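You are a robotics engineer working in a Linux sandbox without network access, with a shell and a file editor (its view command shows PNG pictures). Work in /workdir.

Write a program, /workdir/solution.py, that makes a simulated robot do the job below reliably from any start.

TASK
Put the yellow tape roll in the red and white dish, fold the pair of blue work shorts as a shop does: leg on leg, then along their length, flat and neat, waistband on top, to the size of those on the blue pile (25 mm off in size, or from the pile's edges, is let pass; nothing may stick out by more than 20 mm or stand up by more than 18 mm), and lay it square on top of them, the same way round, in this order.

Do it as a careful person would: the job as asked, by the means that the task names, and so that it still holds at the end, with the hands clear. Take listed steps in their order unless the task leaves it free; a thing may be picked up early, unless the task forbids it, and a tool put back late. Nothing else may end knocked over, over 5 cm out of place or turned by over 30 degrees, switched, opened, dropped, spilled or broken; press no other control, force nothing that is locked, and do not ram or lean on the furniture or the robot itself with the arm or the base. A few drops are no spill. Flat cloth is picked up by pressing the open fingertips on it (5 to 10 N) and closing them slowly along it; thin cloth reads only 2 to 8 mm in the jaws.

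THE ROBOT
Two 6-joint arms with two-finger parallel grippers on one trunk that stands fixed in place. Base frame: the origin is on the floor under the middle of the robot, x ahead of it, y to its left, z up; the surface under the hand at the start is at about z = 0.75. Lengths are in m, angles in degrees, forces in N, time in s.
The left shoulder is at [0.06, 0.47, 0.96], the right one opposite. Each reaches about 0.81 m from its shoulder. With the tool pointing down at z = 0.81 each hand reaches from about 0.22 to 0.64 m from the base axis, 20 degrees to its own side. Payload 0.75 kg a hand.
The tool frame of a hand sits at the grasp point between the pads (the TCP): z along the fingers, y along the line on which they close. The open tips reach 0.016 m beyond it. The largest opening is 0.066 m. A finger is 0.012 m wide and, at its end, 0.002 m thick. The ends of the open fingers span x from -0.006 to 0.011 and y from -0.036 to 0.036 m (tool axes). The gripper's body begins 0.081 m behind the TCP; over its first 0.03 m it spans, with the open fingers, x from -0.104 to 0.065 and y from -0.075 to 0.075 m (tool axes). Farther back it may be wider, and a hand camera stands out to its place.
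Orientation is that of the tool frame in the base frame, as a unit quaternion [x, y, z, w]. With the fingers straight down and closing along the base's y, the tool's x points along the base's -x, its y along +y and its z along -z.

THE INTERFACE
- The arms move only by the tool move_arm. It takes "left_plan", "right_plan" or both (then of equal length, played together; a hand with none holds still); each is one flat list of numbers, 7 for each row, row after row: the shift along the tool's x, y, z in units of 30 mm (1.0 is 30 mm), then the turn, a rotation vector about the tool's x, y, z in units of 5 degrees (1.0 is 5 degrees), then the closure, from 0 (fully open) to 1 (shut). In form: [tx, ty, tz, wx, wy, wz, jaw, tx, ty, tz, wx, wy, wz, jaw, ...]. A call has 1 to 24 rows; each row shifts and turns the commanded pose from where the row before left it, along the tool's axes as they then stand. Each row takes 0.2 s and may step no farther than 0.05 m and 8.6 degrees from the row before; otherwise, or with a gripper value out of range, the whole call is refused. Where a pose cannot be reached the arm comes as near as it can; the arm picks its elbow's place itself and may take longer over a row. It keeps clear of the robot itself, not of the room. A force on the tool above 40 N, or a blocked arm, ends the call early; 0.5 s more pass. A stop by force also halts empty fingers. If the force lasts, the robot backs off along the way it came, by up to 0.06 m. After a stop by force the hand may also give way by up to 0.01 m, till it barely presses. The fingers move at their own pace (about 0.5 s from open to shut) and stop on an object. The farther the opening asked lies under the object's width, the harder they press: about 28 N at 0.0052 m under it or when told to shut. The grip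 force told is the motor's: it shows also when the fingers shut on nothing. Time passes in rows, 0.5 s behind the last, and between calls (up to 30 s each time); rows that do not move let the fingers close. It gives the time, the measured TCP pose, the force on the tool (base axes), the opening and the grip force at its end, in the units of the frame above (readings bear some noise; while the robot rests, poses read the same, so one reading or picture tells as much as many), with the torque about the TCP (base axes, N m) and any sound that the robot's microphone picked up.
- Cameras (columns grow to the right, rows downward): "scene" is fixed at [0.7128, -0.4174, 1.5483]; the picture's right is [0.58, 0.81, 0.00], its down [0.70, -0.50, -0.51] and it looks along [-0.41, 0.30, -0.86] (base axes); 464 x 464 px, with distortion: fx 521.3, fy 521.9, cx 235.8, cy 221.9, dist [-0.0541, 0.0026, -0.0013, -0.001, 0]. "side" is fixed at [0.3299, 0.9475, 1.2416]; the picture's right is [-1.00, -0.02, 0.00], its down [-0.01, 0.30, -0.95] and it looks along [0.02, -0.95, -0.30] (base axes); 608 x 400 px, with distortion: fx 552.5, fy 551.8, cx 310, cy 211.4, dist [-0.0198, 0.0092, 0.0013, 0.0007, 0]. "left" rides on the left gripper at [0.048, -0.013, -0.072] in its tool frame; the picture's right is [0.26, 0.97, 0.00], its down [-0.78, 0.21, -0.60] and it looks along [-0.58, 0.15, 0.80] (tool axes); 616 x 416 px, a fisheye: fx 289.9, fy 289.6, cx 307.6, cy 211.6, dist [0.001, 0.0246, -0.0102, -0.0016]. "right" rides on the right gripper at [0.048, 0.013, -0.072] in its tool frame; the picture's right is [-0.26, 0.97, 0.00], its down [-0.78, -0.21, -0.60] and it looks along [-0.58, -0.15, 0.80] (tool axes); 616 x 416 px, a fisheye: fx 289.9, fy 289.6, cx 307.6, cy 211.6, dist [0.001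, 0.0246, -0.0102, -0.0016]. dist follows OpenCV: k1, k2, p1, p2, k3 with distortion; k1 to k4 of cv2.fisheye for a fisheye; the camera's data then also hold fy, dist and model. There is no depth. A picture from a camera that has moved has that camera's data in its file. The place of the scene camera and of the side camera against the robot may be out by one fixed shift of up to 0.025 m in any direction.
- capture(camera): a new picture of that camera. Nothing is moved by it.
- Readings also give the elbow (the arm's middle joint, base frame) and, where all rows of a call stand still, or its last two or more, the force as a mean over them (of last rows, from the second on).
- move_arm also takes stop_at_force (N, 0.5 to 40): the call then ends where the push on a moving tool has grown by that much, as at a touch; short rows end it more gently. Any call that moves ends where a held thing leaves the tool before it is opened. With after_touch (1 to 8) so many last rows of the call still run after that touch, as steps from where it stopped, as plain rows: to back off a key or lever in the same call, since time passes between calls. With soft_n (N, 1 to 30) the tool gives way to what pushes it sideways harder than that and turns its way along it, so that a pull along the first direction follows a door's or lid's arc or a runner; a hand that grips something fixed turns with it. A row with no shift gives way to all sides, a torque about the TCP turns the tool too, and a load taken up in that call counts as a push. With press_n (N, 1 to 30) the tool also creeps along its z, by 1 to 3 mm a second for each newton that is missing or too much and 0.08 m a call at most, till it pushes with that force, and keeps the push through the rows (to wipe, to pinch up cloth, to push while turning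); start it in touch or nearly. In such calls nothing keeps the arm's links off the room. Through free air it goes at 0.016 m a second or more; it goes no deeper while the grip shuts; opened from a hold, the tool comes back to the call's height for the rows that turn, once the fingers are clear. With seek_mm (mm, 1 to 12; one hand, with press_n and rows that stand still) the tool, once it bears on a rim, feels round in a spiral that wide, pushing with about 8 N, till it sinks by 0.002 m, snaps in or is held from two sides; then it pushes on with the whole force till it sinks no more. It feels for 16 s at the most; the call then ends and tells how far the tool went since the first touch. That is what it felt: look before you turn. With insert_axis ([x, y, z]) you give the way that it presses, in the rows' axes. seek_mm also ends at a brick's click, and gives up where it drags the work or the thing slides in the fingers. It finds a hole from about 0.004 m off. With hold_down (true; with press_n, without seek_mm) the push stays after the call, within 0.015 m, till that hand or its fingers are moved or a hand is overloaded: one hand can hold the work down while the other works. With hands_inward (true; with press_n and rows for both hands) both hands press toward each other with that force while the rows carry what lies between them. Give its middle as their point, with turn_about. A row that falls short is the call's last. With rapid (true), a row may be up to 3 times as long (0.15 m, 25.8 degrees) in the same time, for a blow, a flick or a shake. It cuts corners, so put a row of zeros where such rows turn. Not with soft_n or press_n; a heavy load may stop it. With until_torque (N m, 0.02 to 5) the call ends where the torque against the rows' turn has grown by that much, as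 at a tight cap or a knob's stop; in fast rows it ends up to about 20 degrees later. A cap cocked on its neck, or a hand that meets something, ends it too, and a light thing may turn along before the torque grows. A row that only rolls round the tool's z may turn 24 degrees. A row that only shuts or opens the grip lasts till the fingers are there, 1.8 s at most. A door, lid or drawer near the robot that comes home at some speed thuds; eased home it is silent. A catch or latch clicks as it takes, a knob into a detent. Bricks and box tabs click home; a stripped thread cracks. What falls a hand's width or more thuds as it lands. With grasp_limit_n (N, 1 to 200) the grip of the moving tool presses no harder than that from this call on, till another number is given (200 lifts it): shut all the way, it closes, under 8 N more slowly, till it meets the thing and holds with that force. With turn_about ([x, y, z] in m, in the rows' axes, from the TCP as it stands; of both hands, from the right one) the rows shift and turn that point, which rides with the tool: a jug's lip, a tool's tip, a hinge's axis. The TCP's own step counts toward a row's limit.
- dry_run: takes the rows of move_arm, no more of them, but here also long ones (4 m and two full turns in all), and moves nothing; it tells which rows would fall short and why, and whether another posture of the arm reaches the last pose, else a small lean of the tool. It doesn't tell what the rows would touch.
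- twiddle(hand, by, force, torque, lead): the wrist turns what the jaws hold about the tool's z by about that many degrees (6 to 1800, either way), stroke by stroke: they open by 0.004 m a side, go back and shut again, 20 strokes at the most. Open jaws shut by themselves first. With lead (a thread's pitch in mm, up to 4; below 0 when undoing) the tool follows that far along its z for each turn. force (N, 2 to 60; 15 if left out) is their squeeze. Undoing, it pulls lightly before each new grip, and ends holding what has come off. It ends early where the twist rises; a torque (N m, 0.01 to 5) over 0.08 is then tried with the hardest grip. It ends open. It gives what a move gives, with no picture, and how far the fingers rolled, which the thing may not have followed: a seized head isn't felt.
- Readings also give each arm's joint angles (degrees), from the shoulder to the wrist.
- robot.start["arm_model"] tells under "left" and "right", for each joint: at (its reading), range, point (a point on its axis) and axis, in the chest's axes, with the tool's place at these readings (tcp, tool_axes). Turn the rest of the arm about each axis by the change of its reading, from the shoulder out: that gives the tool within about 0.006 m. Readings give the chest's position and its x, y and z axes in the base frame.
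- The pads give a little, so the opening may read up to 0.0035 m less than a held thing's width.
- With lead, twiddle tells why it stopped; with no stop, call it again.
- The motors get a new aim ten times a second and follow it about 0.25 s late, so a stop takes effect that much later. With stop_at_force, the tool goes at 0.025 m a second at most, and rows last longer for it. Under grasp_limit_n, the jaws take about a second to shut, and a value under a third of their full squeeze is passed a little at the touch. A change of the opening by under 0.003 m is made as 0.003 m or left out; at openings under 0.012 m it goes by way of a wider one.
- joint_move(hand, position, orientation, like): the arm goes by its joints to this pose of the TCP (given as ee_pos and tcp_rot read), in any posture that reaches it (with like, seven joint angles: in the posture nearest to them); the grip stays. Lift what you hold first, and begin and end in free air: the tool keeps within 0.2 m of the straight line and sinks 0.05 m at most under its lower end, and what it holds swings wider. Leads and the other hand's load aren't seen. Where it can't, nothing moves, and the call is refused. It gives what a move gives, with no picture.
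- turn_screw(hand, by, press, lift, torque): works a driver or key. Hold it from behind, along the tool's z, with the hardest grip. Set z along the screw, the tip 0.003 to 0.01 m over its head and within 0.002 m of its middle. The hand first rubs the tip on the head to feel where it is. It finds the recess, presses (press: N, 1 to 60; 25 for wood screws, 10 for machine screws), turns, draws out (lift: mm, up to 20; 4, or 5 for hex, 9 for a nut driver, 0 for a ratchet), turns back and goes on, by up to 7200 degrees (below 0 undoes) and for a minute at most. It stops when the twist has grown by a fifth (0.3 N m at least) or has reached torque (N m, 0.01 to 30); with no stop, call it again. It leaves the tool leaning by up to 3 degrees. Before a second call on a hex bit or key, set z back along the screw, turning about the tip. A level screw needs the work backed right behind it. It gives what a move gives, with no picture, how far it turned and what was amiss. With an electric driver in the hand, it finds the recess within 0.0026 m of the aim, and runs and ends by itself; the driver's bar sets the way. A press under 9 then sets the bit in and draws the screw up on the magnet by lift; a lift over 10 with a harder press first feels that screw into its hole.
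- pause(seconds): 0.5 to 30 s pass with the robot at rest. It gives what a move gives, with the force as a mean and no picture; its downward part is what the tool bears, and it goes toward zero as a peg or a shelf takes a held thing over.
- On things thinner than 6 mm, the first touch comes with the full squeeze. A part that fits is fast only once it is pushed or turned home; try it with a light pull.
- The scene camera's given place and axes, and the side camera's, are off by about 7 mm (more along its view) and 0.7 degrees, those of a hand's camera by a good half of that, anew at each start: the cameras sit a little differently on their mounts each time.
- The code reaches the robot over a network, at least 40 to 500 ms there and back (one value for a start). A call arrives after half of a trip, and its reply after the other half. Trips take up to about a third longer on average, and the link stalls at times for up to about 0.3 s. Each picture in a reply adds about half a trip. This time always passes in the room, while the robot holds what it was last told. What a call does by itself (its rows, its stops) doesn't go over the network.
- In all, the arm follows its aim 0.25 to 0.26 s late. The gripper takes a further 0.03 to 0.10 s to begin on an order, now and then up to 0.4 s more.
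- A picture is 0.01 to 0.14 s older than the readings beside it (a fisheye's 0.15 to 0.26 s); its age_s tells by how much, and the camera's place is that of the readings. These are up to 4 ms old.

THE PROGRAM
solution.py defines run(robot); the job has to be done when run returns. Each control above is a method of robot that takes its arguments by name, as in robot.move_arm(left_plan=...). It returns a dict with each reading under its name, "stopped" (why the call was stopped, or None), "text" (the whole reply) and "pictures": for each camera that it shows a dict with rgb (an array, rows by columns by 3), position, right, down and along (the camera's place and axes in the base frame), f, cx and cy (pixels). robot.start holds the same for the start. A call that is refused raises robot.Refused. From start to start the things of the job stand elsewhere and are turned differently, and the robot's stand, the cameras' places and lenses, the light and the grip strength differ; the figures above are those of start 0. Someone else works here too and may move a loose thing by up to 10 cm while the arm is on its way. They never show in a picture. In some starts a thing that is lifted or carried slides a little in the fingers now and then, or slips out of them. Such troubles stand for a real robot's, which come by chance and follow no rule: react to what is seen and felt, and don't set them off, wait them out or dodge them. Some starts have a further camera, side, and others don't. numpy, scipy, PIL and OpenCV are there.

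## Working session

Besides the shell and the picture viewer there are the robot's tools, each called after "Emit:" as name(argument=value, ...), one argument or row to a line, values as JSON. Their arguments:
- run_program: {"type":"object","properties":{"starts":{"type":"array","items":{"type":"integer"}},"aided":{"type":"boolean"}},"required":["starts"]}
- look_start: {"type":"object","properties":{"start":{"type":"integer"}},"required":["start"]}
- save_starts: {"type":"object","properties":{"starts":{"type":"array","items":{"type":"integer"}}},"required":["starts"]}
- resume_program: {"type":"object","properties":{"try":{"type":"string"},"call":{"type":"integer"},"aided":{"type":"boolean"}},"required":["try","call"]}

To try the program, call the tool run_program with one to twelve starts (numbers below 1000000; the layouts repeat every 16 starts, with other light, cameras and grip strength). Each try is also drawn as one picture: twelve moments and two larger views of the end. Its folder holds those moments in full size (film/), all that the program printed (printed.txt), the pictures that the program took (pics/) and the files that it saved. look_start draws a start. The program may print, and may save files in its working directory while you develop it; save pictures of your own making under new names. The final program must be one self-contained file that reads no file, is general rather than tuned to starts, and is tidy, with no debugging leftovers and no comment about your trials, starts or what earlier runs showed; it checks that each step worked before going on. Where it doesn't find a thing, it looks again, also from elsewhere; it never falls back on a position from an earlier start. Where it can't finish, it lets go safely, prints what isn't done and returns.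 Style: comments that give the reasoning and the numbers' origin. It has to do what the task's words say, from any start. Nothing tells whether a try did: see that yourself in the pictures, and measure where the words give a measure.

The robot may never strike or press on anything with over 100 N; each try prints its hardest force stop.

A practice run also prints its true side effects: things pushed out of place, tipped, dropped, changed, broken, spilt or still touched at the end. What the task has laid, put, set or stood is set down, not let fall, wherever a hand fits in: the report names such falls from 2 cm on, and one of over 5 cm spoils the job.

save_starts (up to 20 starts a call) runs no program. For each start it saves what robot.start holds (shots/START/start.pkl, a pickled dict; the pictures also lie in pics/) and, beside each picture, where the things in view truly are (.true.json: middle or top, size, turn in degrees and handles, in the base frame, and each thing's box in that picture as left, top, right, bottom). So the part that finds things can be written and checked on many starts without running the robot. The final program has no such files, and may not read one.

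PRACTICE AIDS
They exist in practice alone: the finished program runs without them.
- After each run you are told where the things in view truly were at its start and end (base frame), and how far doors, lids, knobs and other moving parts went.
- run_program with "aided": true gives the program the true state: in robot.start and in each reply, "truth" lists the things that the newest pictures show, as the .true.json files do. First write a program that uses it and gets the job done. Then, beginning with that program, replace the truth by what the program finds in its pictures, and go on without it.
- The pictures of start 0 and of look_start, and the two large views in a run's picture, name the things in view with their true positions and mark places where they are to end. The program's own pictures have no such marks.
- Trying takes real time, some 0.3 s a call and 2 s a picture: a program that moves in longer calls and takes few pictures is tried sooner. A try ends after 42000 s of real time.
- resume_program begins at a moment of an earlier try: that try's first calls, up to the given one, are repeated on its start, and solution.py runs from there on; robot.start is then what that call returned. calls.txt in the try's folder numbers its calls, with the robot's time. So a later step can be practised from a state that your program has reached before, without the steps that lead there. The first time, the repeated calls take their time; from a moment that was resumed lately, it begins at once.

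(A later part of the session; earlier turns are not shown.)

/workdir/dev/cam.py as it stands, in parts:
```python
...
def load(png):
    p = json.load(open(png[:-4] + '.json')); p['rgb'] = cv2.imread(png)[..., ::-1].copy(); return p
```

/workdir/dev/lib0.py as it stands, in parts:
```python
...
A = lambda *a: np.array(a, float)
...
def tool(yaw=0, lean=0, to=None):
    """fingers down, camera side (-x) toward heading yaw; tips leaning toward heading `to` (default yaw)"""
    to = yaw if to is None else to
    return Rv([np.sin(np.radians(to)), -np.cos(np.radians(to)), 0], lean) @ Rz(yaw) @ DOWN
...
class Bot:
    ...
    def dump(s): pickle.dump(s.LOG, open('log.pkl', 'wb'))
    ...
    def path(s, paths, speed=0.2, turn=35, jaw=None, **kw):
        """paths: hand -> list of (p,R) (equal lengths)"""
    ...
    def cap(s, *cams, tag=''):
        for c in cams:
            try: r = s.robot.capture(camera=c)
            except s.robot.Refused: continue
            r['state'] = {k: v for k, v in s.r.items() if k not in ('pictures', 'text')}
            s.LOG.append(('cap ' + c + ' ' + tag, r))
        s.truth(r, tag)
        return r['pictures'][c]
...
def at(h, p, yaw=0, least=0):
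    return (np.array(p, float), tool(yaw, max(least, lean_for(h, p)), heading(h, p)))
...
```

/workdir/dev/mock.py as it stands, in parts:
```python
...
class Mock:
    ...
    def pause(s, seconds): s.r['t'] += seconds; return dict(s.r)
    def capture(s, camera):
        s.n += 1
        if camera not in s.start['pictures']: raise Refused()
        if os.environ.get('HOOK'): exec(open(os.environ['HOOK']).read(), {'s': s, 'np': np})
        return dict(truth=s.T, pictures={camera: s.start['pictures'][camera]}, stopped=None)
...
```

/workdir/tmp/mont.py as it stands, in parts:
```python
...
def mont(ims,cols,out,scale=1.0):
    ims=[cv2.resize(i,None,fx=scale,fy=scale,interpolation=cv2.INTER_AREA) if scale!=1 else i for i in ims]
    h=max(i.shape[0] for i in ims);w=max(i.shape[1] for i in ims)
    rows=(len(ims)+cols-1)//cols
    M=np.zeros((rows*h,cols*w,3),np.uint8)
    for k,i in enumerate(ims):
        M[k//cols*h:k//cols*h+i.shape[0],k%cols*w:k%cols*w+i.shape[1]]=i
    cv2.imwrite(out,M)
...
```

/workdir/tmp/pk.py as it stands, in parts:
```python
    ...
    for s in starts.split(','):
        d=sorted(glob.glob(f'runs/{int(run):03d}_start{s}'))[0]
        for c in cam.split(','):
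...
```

View /workdir/runs/010_start0/film.png

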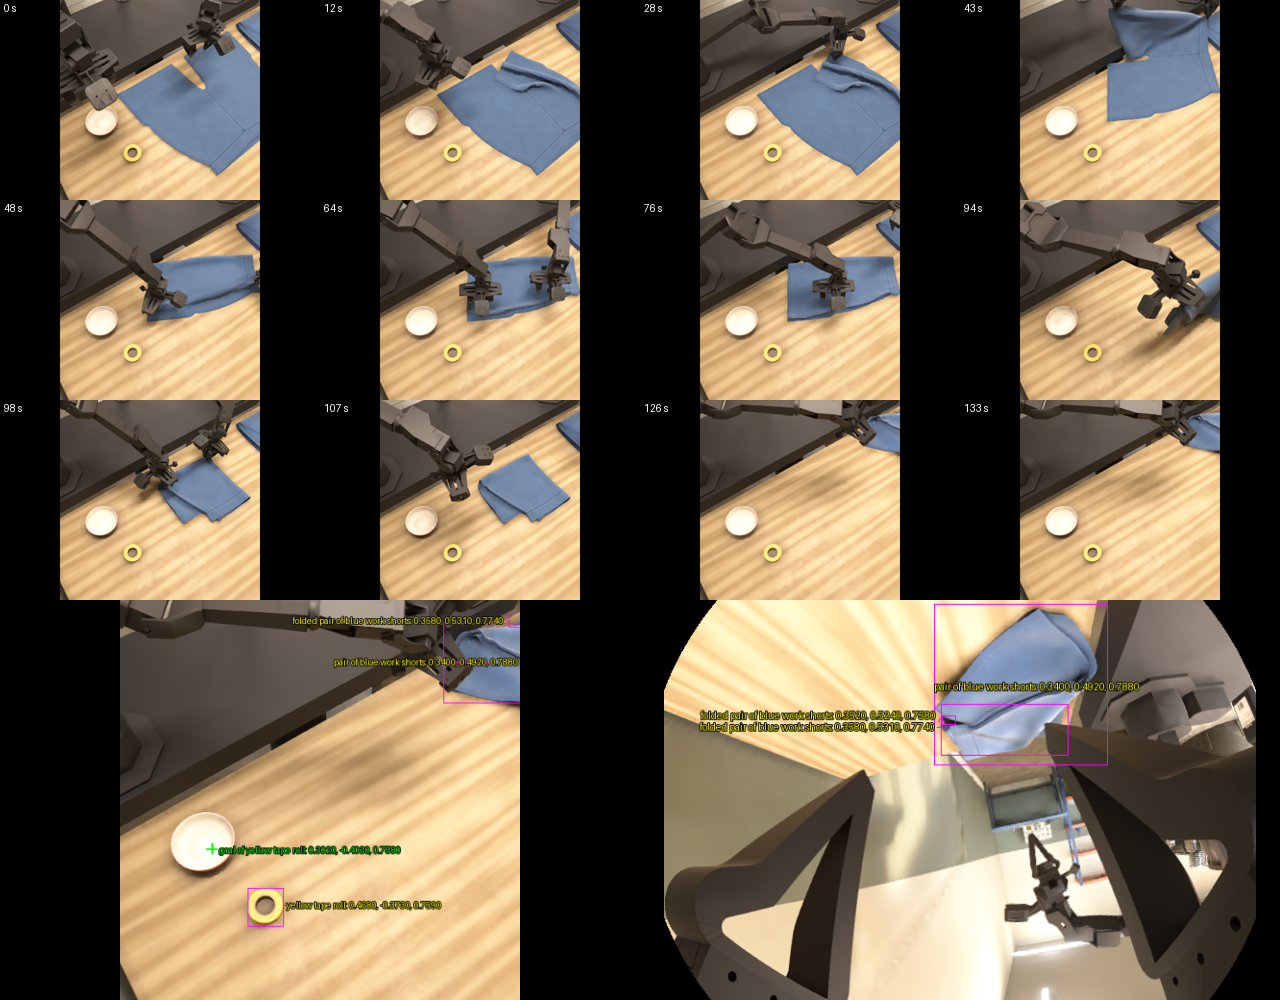

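```bash
cd /workdir; cat > tmp/tg.py <<'E'
# usage: tg.py out cols scale run starts cam tag [tag..]   montage of captures by tag from log.pkl
import sys,glob,cv2,pickle,numpy as np
sys.path.insert(0,'tmp')
from mont import mont
out,cols,scale,run,starts,cams=sys.argv[1:7]; tags=sys.argv[7:]
ims=[]
for s in (range(16) if starts=='all' else starts.split(',')):
    g=sorted(glob.glob(f'runs/{int(run):03d}_start{s}'))
    if not g: continue
    try: L=pickle.load(open(g[0]+'/log.pkl','rb'))
    except Exception as e: print(s,e); continue
    for tag in tags:
      for cam in cams.split(','):
        hit=[e for e in L if e[0]==f'cap {cam} {tag}']
        if not hit: continue
        im=cv2.cvtColor(np.asarray(hit[-1][1]['pictures'][cam]['rgb']),cv2.COLOR_RGB2BGR).copy()
        cv2.putText(im,f'{s} {tag}',(5,25),0,0.8,(0,255,255),2); ims.append(im)
mont(ims,int(cols),out,float(scale))
E
cat tmp/mont.py; python tmp/tg.py tmp/a.png 4 0.8 10 all scene fold1; python tmp/tg.py tmp/b.png 4 0.8 10 all scene fold2; grep -H "truth fold1\|truth fold2\|truth pinched2" runs/010_start*/dbg.txt | cut -c10-200
```

```text
import sys,cv2,numpy as np
def mont(ims,cols,out,scale=1.0):
    ims=[cv2.resize(i,None,fx=scale,fy=scale,interpolation=cv2.INTER_AREA) if scale!=1 else i for i in ims]
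    h=max(i.shape[0] for i in ims);w=max(i.shape[1] for i in ims)
    rows=(len(ims)+cols-1)//cols
    M=np.zeros((rows*h,cols*w,3),np.uint8)
    for k,i in enumerate(ims):
        M[k//cols*h:k//cols*h+i.shape[0],k%cols*w:k%cols*w+i.shape[1]]=i
    cv2.imwrite(out,M)
if __name__=='__main__':
    out=sys.argv[1];cols=int(sys.argv[2]);sc=float(sys.argv[3])
    mont([cv2.imread(f) for f in sys.argv[4:]],cols,out,sc)
start0/dbg.txt:   truth fold1 [[0.39, -0.253, 0.773], [0.393, -0.26, 0.753], [0.567, 0.198, 0.754], [0.561, 0.189, 0.764]] top 0.778 neck [0.41, 0.307, 0.763]
start0/dbg.txt:   truth pinched2 [[0.389, -0.22, 0.788], [0.401, -0.249, 0.753], [0.55, 0.192, 0.755], [0.547, 0.175, 0.765]] top 0.789 neck [0.392, 0.286, 0.77]
start0/dbg.txt:   truth fold2 [[0.423, -0.128, 0.751], [0.481, -0.155, 0.752], [0.556, -0.033, 0.762], [0.543, -0.054, 0.76]] top 0.787 neck [0.555, 0.138, 0.769]
start1/dbg.txt:   truth fold1 [[0.342, -0.217, 0.764], [0.395, -0.263, 0.753], [0.573, 0.195, 0.755], [0.565, 0.186, 0.767]] top 0.791 neck [0.417, 0.308, 0.761]
start1/dbg.txt:   truth pinched2 [[0.356, -0.203, 0.766], [0.409, -0.25, 0.753], [0.567, 0.198, 0.756], [0.554, 0.188, 0.773]] top 0.783 neck [0.408, 0.298, 0.772]
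start1/dbg.txt:   truth fold2 [[0.454, -0.088, 0.751], [0.31, 0.03, 0.751], [0.491, 0.147, 0.754], [0.556, -0.042, 0.776]] top 0.821 neck [0.53, 0.153, 0.752]
start11/dbg.txt:   truth fold1 [[0.386, -0.26, 0.773], [0.38, -0.282, 0.753], [0.571, 0.172, 0.755], [0.554, 0.169, 0.767]] top 0.777 neck [0.413, 0.288, 0.759]
start11/dbg.txt:   truth pinched2 [[0.398, -0.242, 0.778], [0.389, -0.275, 0.753], [0.559, 0.174, 0.755], [0.541, 0.17, 0.769]] top 0.778 neck [0.393, 0.279, 0.761]
start11/dbg.txt:   truth fold2 [[0.459, -0.138, 0.751], [0.43, 0.006, 0.751], [0.581, 0.103, 0.755], [0.56, -0.031, 0.762]] top 0.807 neck [0.543, 0.163, 0.768]
start2/dbg.txt:   truth fold1 [[0.382, -0.269, 0.78], [0.381, -0.283, 0.752], [0.57, 0.172, 0.755], [0.558, 0.165, 0.766]] top 0.78 neck [0.413, 0.285, 0.764]
start2/dbg.txt:   truth pinched2 [[0.405, -0.25, 0.78], [0.403, -0.263, 0.752], [0.553, 0.153, 0.755], [0.542, 0.146, 0.768]] top 0.788 neck [0.394, 0.258, 0.77]
start2/dbg.txt:   truth fold2 [[0.428, -0.125, 0.751], [0.483, -0.151, 0.755], [0.51, -0.029, 0.751], [0.538, -0.045, 0.786]] top 0.789 neck [0.549, 0.139, 0.768]
start3/dbg.txt:   truth fold1 [[0.386, -0.213, 0.78], [0.416, -0.253, 0.752], [0.584, 0.198, 0.754], [0.585, 0.189, 0.767]] top 0.782 neck [0.431, 0.309, 0.764]
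start3/dbg.txt:   truth pinched2 [[0.393, -0.206, 0.78], [0.424, -0.245, 0.753], [0.58, 0.195, 0.754], [0.582, 0.184, 0.768]] top 0.785 neck [0.427, 0.301, 0.77]
start3/dbg.txt:   truth fold2 [[0.434, -0.12, 0.751], [0.477, -0.168, 0.752], [0.567, -0.038, 0.754], [0.552, -0.053, 0.771]] top 0.799 neck [0.544, 0.142, 0.761]
start4/dbg.txt:   truth fold1 [[0.382, -0.244, 0.784], [0.395, -0.26, 0.753], [0.566, 0.197, 0.755], [0.555, 0.185, 0.765]] top 0.784 neck [0.409, 0.305, 0.763]
start4/dbg.txt:   truth pinched2 [[0.394, -0.214, 0.788], [0.397, -0.245, 0.754], [0.547, 0.194, 0.756], [0.538, 0.172, 0.766]] top 0.788 neck [0.387, 0.282, 0.773]
start4/dbg.txt:   truth fold2 [[0.446, -0.148, 0.751], [0.486, -0.143, 0.752], [0.55, -0.014, 0.764], [0.538, -0.033, 0.763]] top 0.788 neck [0.54, 0.157, 0.77]
start5/dbg.txt:   truth fold1 [[0.385, -0.248, 0.778], [0.392, -0.268, 0.753], [0.567, 0.192, 0.755], [0.552, 0.191, 0.765]] top 0.788 neck [0.406, 0.303, 0.761]
start5/dbg.txt:   truth pinched2 [[0.396, -0.236, 0.78], [0.406, -0.257, 0.753], [0.558, 0.193, 0.755], [0.544, 0.188, 0.766]] top 0.78 neck [0.393, 0.295, 0.764]
start5/dbg.txt:   truth fold2 [[0.452, 0.048, 0.756], [0.384, 0.074, 0.751], [0.496, 0.184, 0.751], [0.565, 0.091, 0.76]] top 0.822 neck [0.515, 0.252, 0.756]
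start6/dbg.txt:   truth fold1 [[0.344, -0.223, 0.765], [0.401, -0.261, 0.753], [0.565, 0.203, 0.756], [0.548, 0.195, 0.766]] top 0.792 neck [0.405, 0.311, 0.755]
start6/dbg.txt:   truth pinched2 [[0.366, -0.199, 0.766], [0.429, -0.241, 0.754], [0.552, 0.204, 0.757], [0.536, 0.193, 0.768]] top 0.788 neck [0.388, 0.302, 0.756]
start6/dbg.txt:   truth fold2 [[0.46, -0.093, 0.751], [0.317, 0.006, 0.751], [0.493, 0.2, 0.751], [0.543, -0.038, 0.793]] top 0.818 neck [0.541, 0.154, 0.754]
start7/dbg.txt:   truth fold1 [[0.384, -0.262, 0.779], [0.394, -0.281, 0.752], [0.562, 0.183, 0.756], [0.553, 0.161, 0.765]] top 0.79 neck [0.405, 0.284, 0.768]
start7/dbg.txt:   truth pinched2 [[0.401, -0.246, 0.78], [0.413, -0.27, 0.753], [0.548, 0.179, 0.756], [0.539, 0.157, 0.764]] top 0.78 neck [0.387, 0.267, 0.774]
start7/dbg.txt:   truth fold2 [[0.437, -0.114, 0.751], [0.476, -0.161, 0.752], [0.562, -0.043, 0.755], [0.55, -0.043, 0.765]] top 0.785 neck [0.555, 0.145, 0.765]
start8/dbg.txt:   truth fold1 [[0.405, -0.23, 0.767], [0.393, -0.252, 0.752], [0.576, 0.201, 0.753], [0.581, 0.189, 0.766]] top 0.78 neck [0.429, 0.312, 0.766]
start8/dbg.txt:   truth pinched2 [[0.417, -0.214, 0.772], [0.41, -0.235, 0.753], [0.573, 0.197, 0.754], [0.577, 0.179, 0.77]] top 0.787 neck [0.427, 0.298, 0.775]
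start8/dbg.txt:   truth fold2 [[0.444, -0.157, 0.751], [0.475, -0.174, 0.751], [0.567, -0.065, 0.754], [0.547, -0.063, 0.778]] top 0.814 neck [0.527, 0.123, 0.76]
start9/dbg.txt:   truth fold1 [[0.35, -0.211, 0.768], [0.391, -0.265, 0.753], [0.561, 0.197, 0.755], [0.543, 0.191, 0.767]] top 0.784 neck [0.401, 0.306, 0.758]
start9/dbg.txt:   truth pinched2 [[0.365, -0.199, 0.769], [0.41, -0.253, 0.753], [0.553, 0.197, 0.756], [0.53, 0.192, 0.768]] top 0.787 neck [0.391, 0.291, 0.773]
start9/dbg.txt:   truth fold2 [[0.436, -0.058, 0.751], [0.449, -0.131, 0.751], [0.576, -0.07, 0.755], [0.554, -0.032, 0.779]] top 0.793 neck [0.564, 0.121, 0.751]
```

View /workdir/tmp/a.png

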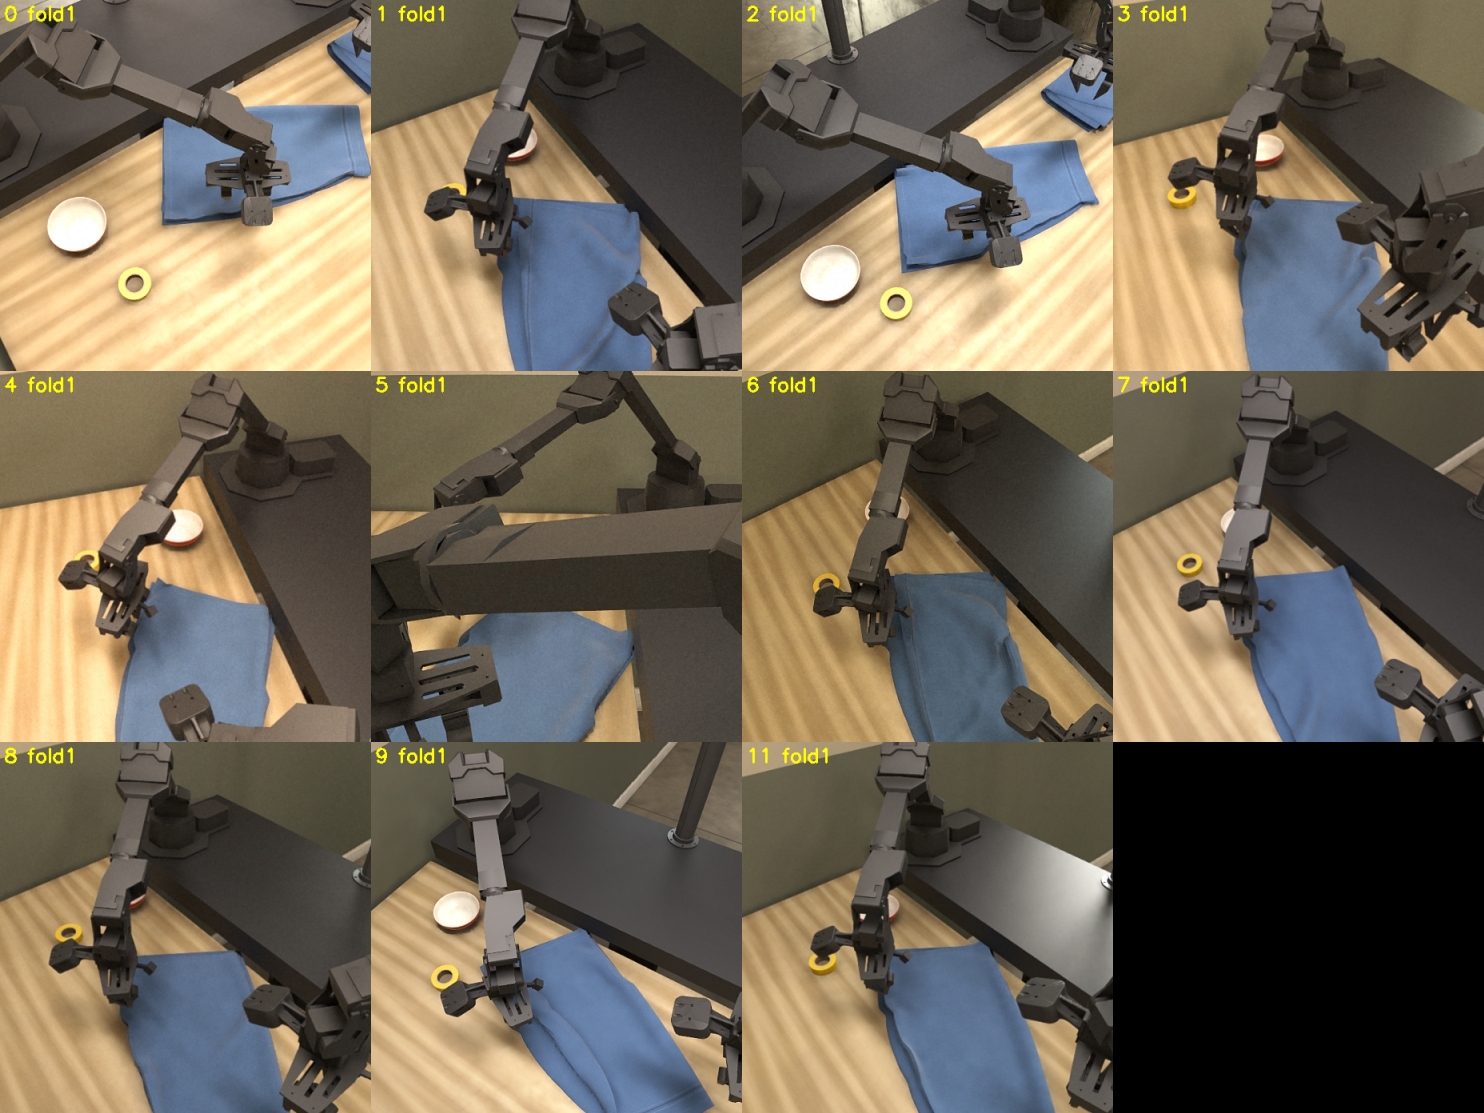

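View /workdir/tmp/b.png

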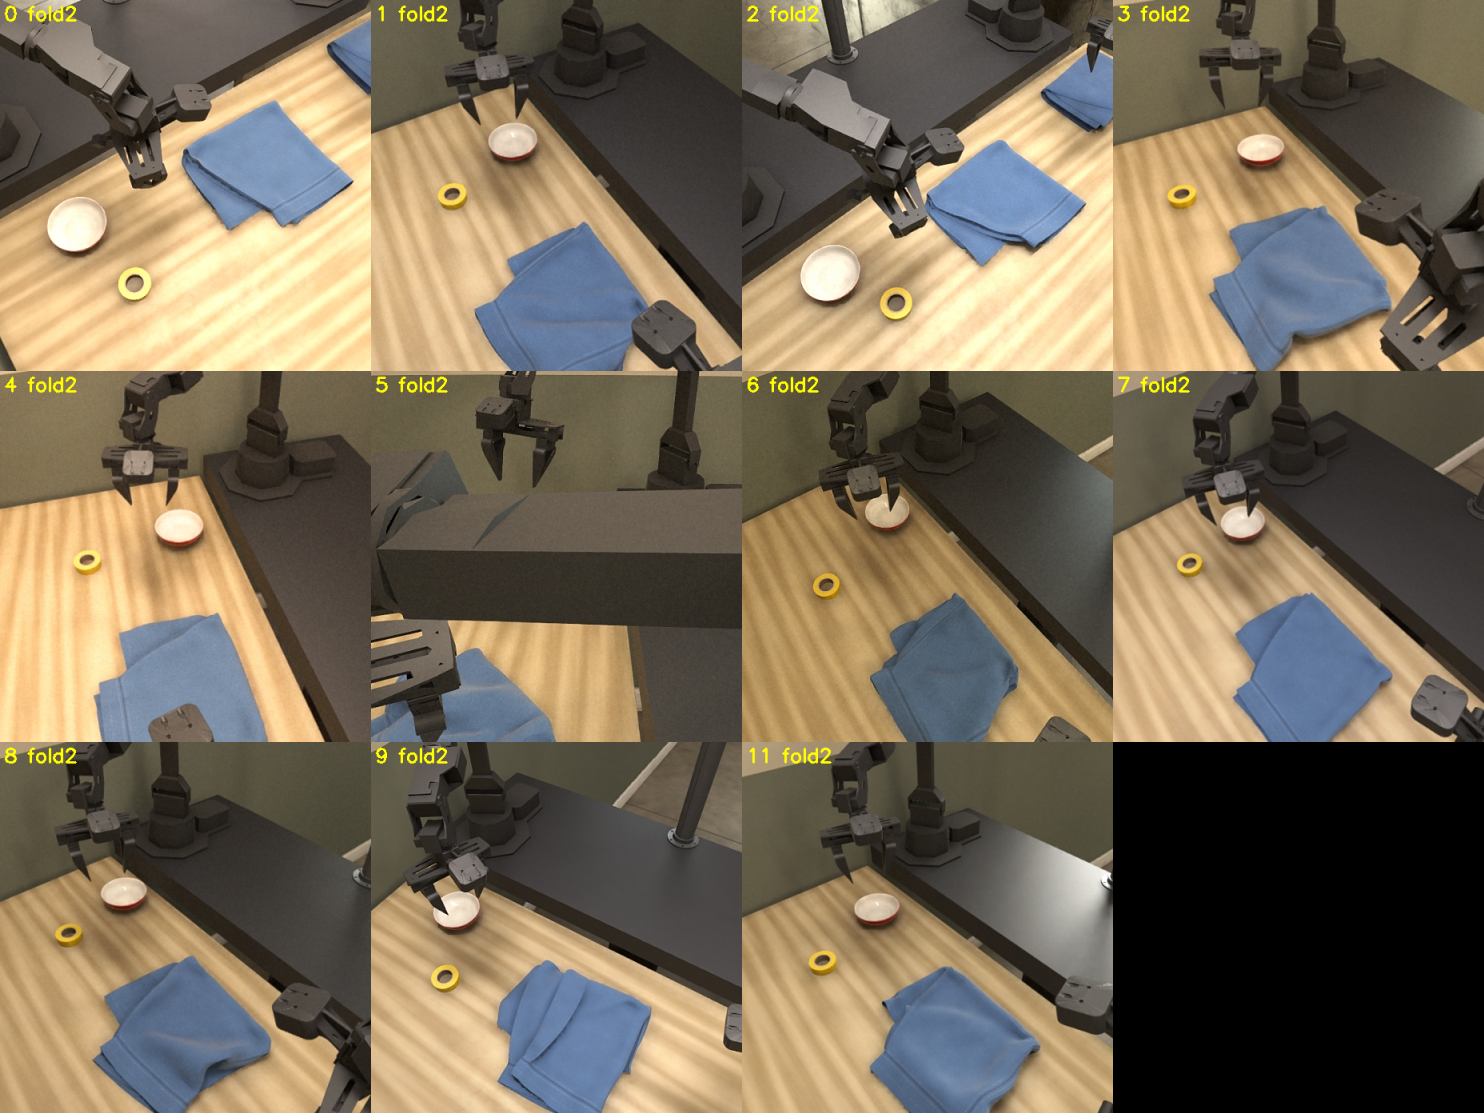

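```bash
cd /workdir; python tmp/tg.py tmp/a.png 4 0.62 10 0,4,7,9 right "before pile" "at step" "over pile" end; python tmp/tg.py tmp/b.png 4 0.62 10 0,2,4,7 left "pack touch" "pack in" held end; for s in 0 1 2 3 4 5 6 7 8 9 11; do echo "== $s"; grep -A6 "^frame" runs/010_start$s/dbg.txt | grep "^shut" | awk '{print $3,$(NF-1),$NF}' | tr '\n' ' '; grep "^hung\|^pack shut\|^scoop shut" runs/010_start$s/dbg.txt | awk '{print $1,$(NF-1)}' | tr '\n' ' '; echo; done
```

```text
== 0
left w=0.0072 g=20 right w=0.0076 g=25 scoop w=0.0000 scoop w=0.0029 hung w=0.0068 hung w=0.0068 pack w=0.0065 
== 1
left w=0.0084 g=12 right w=0.0032 g=30 scoop w=0.0026 hung w=0.0040 hung w=0.0032 pack w=0.0000 
== 2
left w=0.0099 g=24 right w=0.0087 g=24 scoop w=0.0028 hung w=0.0068 hung w=0.0074 pack w=0.0000 
== 3
left w=0.0040 g=33 right w=0.0090 g=33 scoop w=0.0028 hung w=0.0038 hung w=0.0074 pack w=0.0097 
== 4
left w=0.0125 g=26 right w=0.0074 g=27 scoop w=0.0047 hung w=0.0105 hung w=0.0070 pack w=0.0070 
== 5
left w=0.0258 g=2 right w=0.0234 g=1 scoop w=0.0025 hung w=0.0036 hung w=0.0000 pack w=0.0000 
== 6
left w=0.0103 g=29 right w=0.0042 g=8 scoop w=0.0000 scoop w=0.0027 hung w=0.0046 hung w=0.0039 pack w=0.0000 
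== 7
left w=0.0062 g=22 right w=0.0086 g=33 scoop w=0.0019 hung w=0.0046 hung w=0.0083 pack w=0.0103 
== 8
left w=0.0083 g=20 right w=0.0075 g=28 scoop w=0.0027 hung w=0.0045 hung w=0.0066 pack w=0.0075 
== 9
left w=0.0040 g=11 right w=0.0063 g=5 scoop w=0.0000 scoop w=0.0027 hung w=0.0038 hung w=0.0013 pack w=0.0059 
== 11
left w=0.0064 g=18 right w=0.0035 g=22 scoop w=0.0026 hung w=0.0058 hung w=0.0035 pack w=0.0000 
```

View /workdir/tmp/a.png

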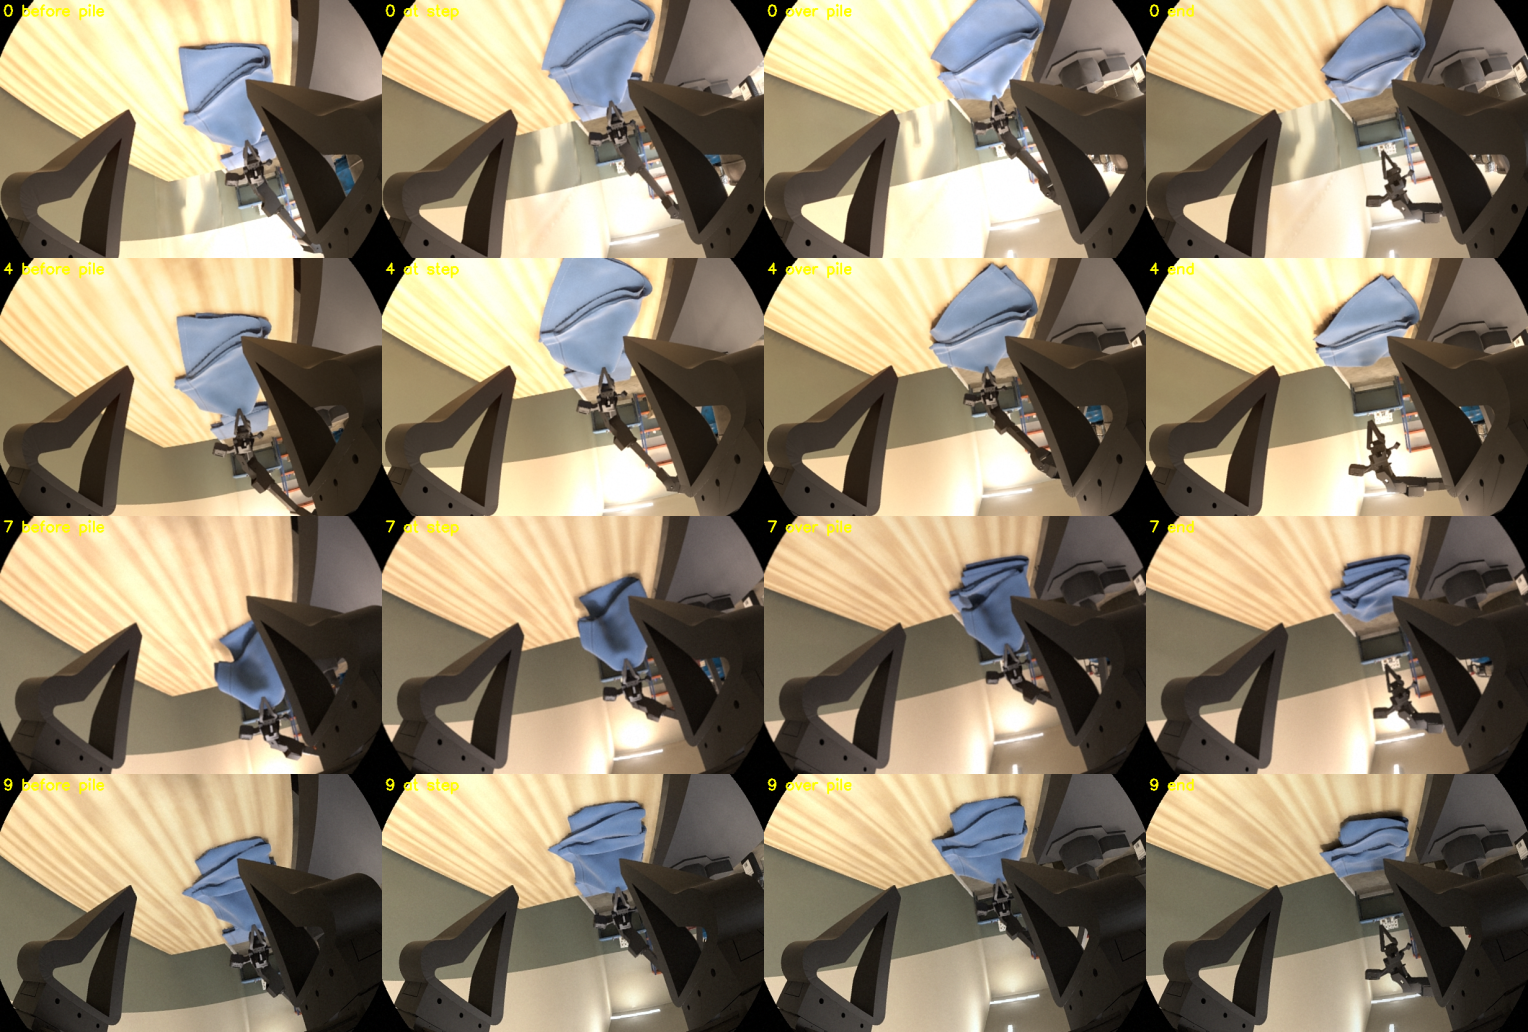

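View /workdir/tmp/b.png

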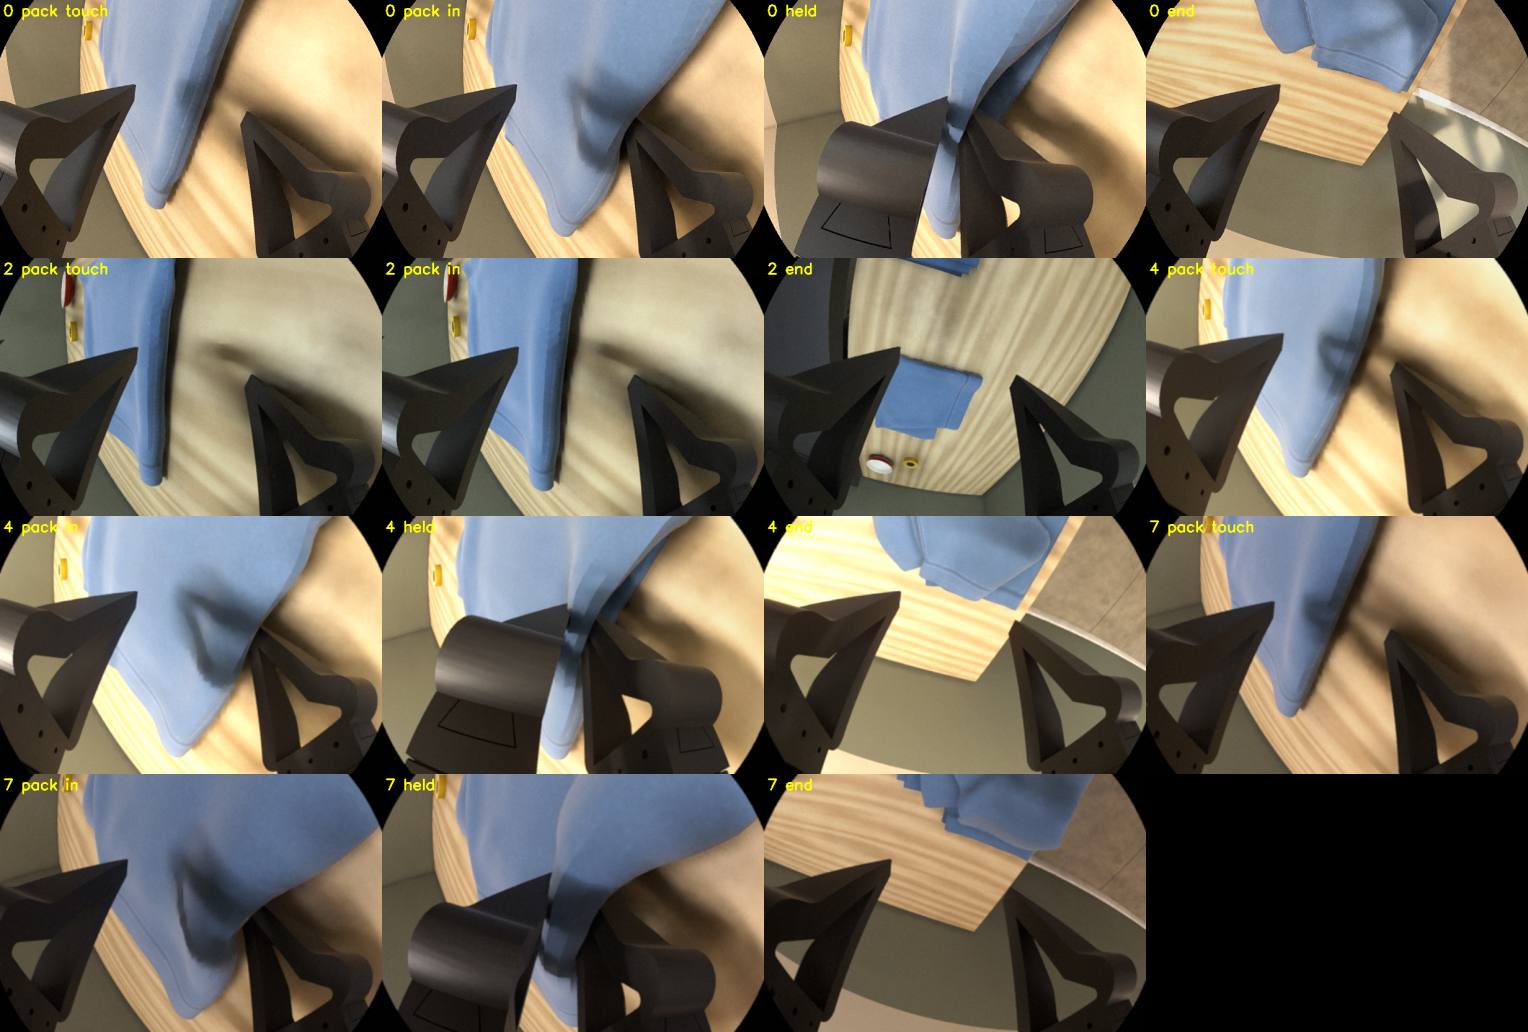

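```bash
cd /workdir
cat > solution.py <<'E'
import time
def run(robot):
    t=time.time()
    for i in range(5): robot.capture(camera='scene')
    print(time.strftime('%H:%M:%S',time.gmtime(t)), time.strftime('%H:%M:%S',time.gmtime()))
E
cat runs/010_start0/calls.txt | cut -c1-100 | sed -n '1,6p;58,80p'
```

```text
1 3.2 s move_arm
2 6.5 s move_arm
3 9.4 s move_arm
4 9.5 s capture
5 12.2 s move_arm
6 13.3 s move_arm
58 79.5 s capture
59 79.8 s capture
60 82.3 s move_arm
61 83.2 s move_arm
62 84.8 s move_arm
63 86.1 s move_arm
64 88.9 s move_arm
65 89.0 s capture
66 89.2 s capture
67 94.0 s move_arm
68 94.1 s capture
69 94.3 s capture
70 97.8 s move_arm
71 98.0 s capture
72 99.9 s move_arm
73 101.4 s move_arm
74 106.0 s move_arm
75 106.1 s capture
76 106.3 s capture
77 106.5 s capture
78 110.1 s move_arm
79 111.4 s move_arm
80 111.5 s capture
```

Emit:
resume_program(
  try="010_start0",
  call=1,
  aided=true,
)

```text
start 0: the program ran to its end; ended at 4 s after 5 calls; force stops 0; side effects: none; picture: runs/011_start0/film.png
truly, at the start (base frame, m): yellow tape roll middle [0.468, -0.373, 0.759], turned -129.0 degrees; pocket dish top [0.302, -0.403, 0.758], turned -93.0 degrees; pair of blue work shorts middle [0.461, 0.02, 0.753], its own corners (two of the hem, then the upper outer ends) [[0.223, 0.337, 0.756], [0.223, -0.297, 0.756], [0.703, -0.178, 0.757], [0.702, 0.214, 0.761]], the middle of its top edge [0.703, 0.02, 0.752], 100% lying open; red and white dish middle [0.302, -0.403, 0.767], turned -93.0 degrees
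truly, at the end (base frame, m): yellow tape roll middle [0.468, -0.373, 0.759], turned -129.0 degrees; pocket dish top [0.302, -0.403, 0.758], turned -93.0 degrees; pair of blue work shorts middle [0.461, 0.02, 0.753], its own corners (two of the hem, then the upper outer ends) [[0.223, 0.337, 0.756], [0.223, -0.297, 0.756], [0.703, -0.179, 0.756], [0.702, 0.215, 0.76]], the middle of its top edge [0.703, 0.02, 0.752], 100% lying open; red and white dish middle [0.302, -0.403, 0.767], turned -93.0 degrees; folded pair of blue work shorts middle [0.352, 0.524, 0.758], turned -91.0 degrees; folded pair of blue work shorts middle [0.358, 0.531, 0.774], turned -88.0 degrees
20:18:15 20:18:23
```

Emit:
resume_program(
  try="010_start4",
  call=1,
  aided=true,
)

```text
start 4: the program ran to its end; ended at 4 s after 5 calls; force stops 0; side effects: none; picture: runs/012_start4/film.png
truly, at the start (base frame, m): yellow tape roll middle [0.529, -0.353, 0.759], turned -111.0 degrees; pocket dish top [0.298, -0.395, 0.758], turned -80.0 degrees; pair of blue work shorts middle [0.461, 0.02, 0.753], its own corners (two of the hem, then the upper outer ends) [[0.223, 0.337, 0.756], [0.223, -0.297, 0.756], [0.703, -0.178, 0.757], [0.702, 0.215, 0.761]], the middle of its top edge [0.703, 0.02, 0.752], 100% lying open; red and white dish middle [0.298, -0.395, 0.767], turned -80.0 degrees
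truly, at the end (base frame, m): yellow tape roll middle [0.529, -0.353, 0.759], turned -111.0 degrees; pocket dish top [0.298, -0.395, 0.758], turned -80.0 degrees; pair of blue work shorts middle [0.461, 0.02, 0.753], its own corners (two of the hem, then the upper outer ends) [[0.223, 0.337, 0.756], [0.223, -0.297, 0.756], [0.703, -0.178, 0.757], [0.702, 0.215, 0.76]], the middle of its top edge [0.703, 0.02, 0.752], 100% lying open; red and white dish middle [0.298, -0.395, 0.767], turned -80.0 degrees; folded pair of blue work shorts middle [0.381, 0.515, 0.758], turned -91.0 degrees; folded pair of blue work shorts middle [0.386, 0.521, 0.774], turned -89.0 degrees
20:19:07 20:19:14
```

```bash
cd /workdir
cat dev/cam.py; cat dev/mock.py; cat tmp/hook1.py; cat > dev/e8.py <<'E'
def run(robot):
    b = Bot(robot)
    L = [((0.36, 0.50, 1.10), -90, 0), ((0.36, 0.50, 1.10), 0, 0), ((0.36, 0.50, 1.10), 90, 0), ((0.42, 0.58, 1.0), -90, 0), ((0.30, 0.40, 1.0), 0, 0),
         ((0.42, 0.25, 1.12), -90, 0), ((0.42, 0.25, 1.12), -45, 0), ((0.42, 0.25, 1.12), 0, 0), ((0.30, 0.25, 1.0), -90, 0), ((0.30, 0.25, 1.0), -30, 0),
         ((0.55, 0.25, 1.0), -90, 0), ((0.55, 0.25, 1.0), -30, 0), ((0.35, 0.12, 0.95), -35, 0), ((0.62, 0.22, 0.92), -57, 0), ((0.35, 0.45, 1.1), -90, 25), ((0.35, 0.45, 1.1), -90, 0)]
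    R = [((0.36, -0.36, 1.10), 90, 0), ((0.36, -0.36, 1.10), 0, 0), ((0.36, -0.36, 1.10), -90, 0), ((0.45, -0.36, 0.95), 90, 0), ((0.45, -0.36, 0.95), 0, 0),
         ((0.40, -0.22, 1.12), 90, 0), ((0.40, -0.22, 1.12), 45, 0), ((0.40, -0.22, 1.12), -35, 0), ((0.30, -0.25, 1.0), 90, 0), ((0.30, -0.25, 1.0), 30, 0),
         ((0.55, -0.25, 1.0), 90, 0), ((0.55, -0.25, 1.0), 30, 0), ((0.42, -0.15, 0.95), -35, 0), ((0.26, 0.05, 0.92), 50, 0), ((0.36, 0.03, 1.1), 85, 35), ((0.33, 0.12, 1.15), 85, 50)]
    for i, (l, r) in enumerate(zip(L, R)):
        T = {}
        for h, (p, yaw, lean) in (('left', l), ('right', r)):
            T[h] = [(A(*p), tool(yaw, lean)) if lean else at(h, p, yaw)]
        b.path(T, speed=0.24, turn=42)
        b.r = robot.pause(seconds=0.5)
        b.cap('left', 'right', tag=str(i))
    b.cap('scene', tag='last')
    b.dump()
E
cat dev/lib0.py dev/e8.py > solution.py; python dev/mock.py 0
```

```text
import numpy as np, cv2, json, pickle
def axes(pic): return np.array([pic['right'], pic['down'], pic['along']], float)
def project(pic, P):
    P = np.asarray(P, float)
    c = (P - np.array(pic['position'])) @ axes(pic).T
    d = pic['dist']
    if pic['model'] == 'fisheye':
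        r = np.hypot(c[..., 0], c[..., 1]) + 1e-12
        th = np.arctan2(r, c[..., 2]); t2 = th * th
        k = th * (1 + t2 * (d[0] + t2 * (d[1] + t2 * (d[2] + t2 * d[3])))) / r
        x, y = c[..., 0] * k, c[..., 1] * k
        ok = th < 1.25
    else:
        z = np.maximum(c[..., 2], 1e-6); a, b = c[..., 0] / z, c[..., 1] / z
        r2 = a * a + b * b; k = 1 + r2 * (d[0] + r2 * (d[1] + r2 * d[4]))
        x = a * k + 2 * d[2] * a * b + d[3] * (r2 + 2 * a * a); y = b * k + d[2] * (r2 + 2 * b * b) + 2 * d[3] * a * b
        ok = (c[..., 2] > 0) & (r2 < 1.5)
    uv = np.stack([pic['f'] * x + pic['cx'], pic.get('fy', pic['f']) * y + pic['cy']], -1)
    uv[~ok] = -1000
    return uv
def ortho(pic, z=0.755, x=(0.1, 0.9), y=(-0.7, 0.8), res=0.002, grid=True):
    xs = np.arange(x[1], x[0], -res); ys = np.arange(y[1], y[0], -res)
    X, Y = np.meshgrid(xs, ys, indexing='ij')
    uv = project(pic, np.stack([X, Y, np.full_like(X, z)], -1)).astype(np.float32)
    im = cv2.remap(pic['rgb'], uv[..., 0], uv[..., 1], cv2.INTER_LINEAR)[..., ::-1].copy()
    if grid:
        ov = im.copy()
        for g in np.arange(np.ceil(x[0] * 10), x[1] * 10) / 10:
            r = int(round((x[1] - g) / res)); cv2.line(ov, (0, r), (im.shape[1], r), (0, 0, 255), 1); cv2.putText(im, '%.1f' % g, (2, r - 2), 0, 0.4, (0, 255, 0))
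        for g in np.arange(np.ceil(y[0] * 10), y[1] * 10) / 10:
            c = int(round((y[1] - g) / res)); cv2.line(ov, (c, 0), (c, im.shape[0]), (0, 0, 255), 1); cv2.putText(im, '%.1f' % g, (c + 2, 12), 0, 0.4, (0, 255, 0))
        im = cv2.addWeighted(im, 0.65, ov, 0.35, 0)
    return im
def load(png):
    p = json.load(open(png[:-4] + '.json')); p['rgb'] = cv2.imread(png)[..., ::-1].copy(); return p
"""kinematic stand-in: catches exceptions, refused rows, unreachable poses and body clashes before a slow try"""
import sys, pickle, json, os, importlib.util, numpy as np
from scipy.spatial.transform import Rotation as Rot
SH = {'left': np.array([0.06, 0.47, 0.96]), 'right': np.array([0.06, -0.47, 0.96])}
def joints(h, p, R):
    w = p - 0.2 * R[:, 2] - SH[h]; d = np.linalg.norm(w); az = np.arctan2(w[1], w[0]); r = np.hypot(w[0], w[1])
    if d > 0.605: return d, None
    a = np.arccos(np.clip((0.306**2 + d * d - 0.09) / (2 * 0.306 * d), -1, 1)); el = np.arctan2(w[2], r) + a
    e = 0.306 * np.array([np.cos(el) * np.cos(az), np.cos(el) * np.sin(az), np.sin(el)])
    f = (w - e) / 0.3; side = np.array([-np.sin(az), np.cos(az), 0]); z = R[:, 2]
    pitch = np.degrees(np.arccos(np.clip(f @ z, -1, 1))); ax = np.cross(f, z); ax /= np.linalg.norm(ax) + 1e-9
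    r4 = np.degrees(np.arctan2(np.cross(side, ax) @ f, side @ ax)); r6 = np.degrees(np.arctan2(np.cross(ax, R[:, 1]) @ z, ax @ R[:, 1]))
    return d, (np.degrees(az), 90 - np.degrees(el), r4, pitch, r6)
BODY = np.array([[x, y, z] for x, ys, z in ((-0.104, 0.02, -0.081), (-0.02, 0.075, -0.081), (0.03, 0.075, -0.081), (0.065, 0.04, -0.081), (0.065, 0.04, -0.11), (0.03, 0.075, -0.11), (-0.03, 0.075, -0.11), (0.03, 0.04, -0.2), (-0.03, 0.04, -0.2)) for y in (-ys, ys)])
W = {}; SKIP = ('send', 'path', 'go', 'go2', 'fix', 'still', 'press', 'pinch')
class Refused(Exception): pass
class Mock:
    Refused = Refused
    def __init__(s, k):
        s.start = pickle.load(open(f'/workdir/shots/{k}/start.pkl', 'rb')); s.r = {a: b for a, b in s.start.items() if a not in ('pictures', 'arm_model')}
        T = {}
        for f in sorted(os.listdir(f'/workdir/shots/{k}/pics')):
            if f.endswith('true.json'):
                for o in json.load(open(f'/workdir/shots/{k}/pics/' + f))['things']: T[o['name']] = o
        s.T = list(T.values()); s.start['truth'] = s.T; s.n = 0; s.k = k
        s.P = {h: (np.array(s.r[h + '_ee_pos']), Rot.from_quat(s.r[h + '_tcp_rot']).as_matrix()) for h in SH}
    def move_arm(s, left_plan=None, right_plan=None, **kw):
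        s.n += 1; plans = {h: np.array(p).reshape(-1, 7) for h, p in (('left', left_plan), ('right', right_plan)) if p is not None}
        ns = {len(p) for p in plans.values()}; assert len(ns) == 1 and 1 <= max(ns) <= 24, ns
        warn = {}
        for i in range(max(ns)):
            for h, rows in plans.items():
                row = rows[i]; p, R = s.P[h]; k = 3 if kw.get('rapid') else 1
                assert np.linalg.norm(row[:3]) * 0.03 <= 0.05 * k and 0 <= row[6] <= 1, row
                assert np.linalg.norm(row[3:6]) * 5 <= (24 if np.abs(row[:5]).max() < 1e-9 else 8.6 * k), row
                p = p + R @ row[:3] * 0.03; R = R @ Rot.from_rotvec(np.radians(row[3:6] * 5)).as_matrix(); s.P[h] = (p, R)
                d, q = joints(h, p, R)
                if d > 0.597: warn[h + ' reach'] = max(warn.get(h + ' reach', 0), round(d, 3))
                if q and q[3] > 124: warn[h + ' pitch'] = round(q[3])
                if q and q[3] < 8: warn[h + ' singular'] = round(q[3])
                if q and abs(q[4]) > 168: warn[h + ' roll'] = round(q[4])
                B = p + BODY @ R.T
                if ((B[:, 0] < 0.185) & (B[:, 2] < 0.838)).any() or (p[0] < 0.19 and p[2] < 0.85): warn[h + ' platform'] = np.round(p, 3)
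                if (B[:, 2] < 0.765).any(): warn[h + ' table'] = np.round(p, 3)
                s.r[h + '_gripper_width'] = max(0.066 * (1 - row[6]), 0.004)
            Bs = [s.P[h][0] + BODY @ s.P[h][1].T for h in SH]
            dd = np.linalg.norm(Bs[0][:, None] - Bs[1][None], axis=2).min()
            if dd < 0.05: warn['hands'] = round(dd, 3)
            s.r['t'] += 0.2
        s.r['t'] += 0.7
        st = [f for f in __import__('traceback').extract_stack() if 'solution' in f.filename and f.name not in SKIP]
        for k, v in warn.items(): W.setdefault(('%s:%d' % (st[-1].name, st[-1].lineno), k), {})[s.k] = v
        for h in SH: s.r[h + '_ee_pos'] = np.round(s.P[h][0], 4).tolist(); s.r[h + '_tcp_rot'] = Rot.from_matrix(s.P[h][1]).as_quat().tolist()
        return dict(s.r, pictures={})
    def pause(s, seconds): s.r['t'] += seconds; return dict(s.r)
    def capture(s, camera):
        s.n += 1
        if camera not in s.start['pictures']: raise Refused()
        if os.environ.get('HOOK'): exec(open(os.environ['HOOK']).read(), {'s': s, 'np': np})
        return dict(truth=s.T, pictures={camera: s.start['pictures'][camera]}, stopped=None)
if __name__ == '__main__':
    os.makedirs('/tmp/mock', exist_ok=True); os.chdir('/tmp/mock')
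    sp = importlib.util.spec_from_file_location('solution', '/workdir/solution.py'); m = importlib.util.module_from_spec(sp); sp.loader.exec_module(m)
    for k in sys.argv[1:]:
        r = Mock(int(k)); m.run(r); print(k, round(r.r['t']), end='s; ')
    print()
    for k, v in W.items(): print(*k, 'starts', list(v), 'e.g.', str(list(v.values())[0]))
import traceback
o=[o for o in s.T if o['name']=='pair of blue work shorts'][0]
tag=[f.frame.f_locals.get('tag') for f in __import__('inspect').stack() if f.function=='cap'][0]
if tag=='slid': o['own_corners'][0]=[0.215,0.111,0.76]
if tag=='pivoted': o['own_corners'][1]=[0.39,-0.275,0.75]; o['own_corners'][2]=[0.58,0.18,0.75]
if tag=='fold2': o['neck']=[0.578,0.15,0.77]; o['own_corners'][2]=[0.578,-0.046,0.77]
0 52s; 
run:128 right reach starts [0] e.g. 0.599
```

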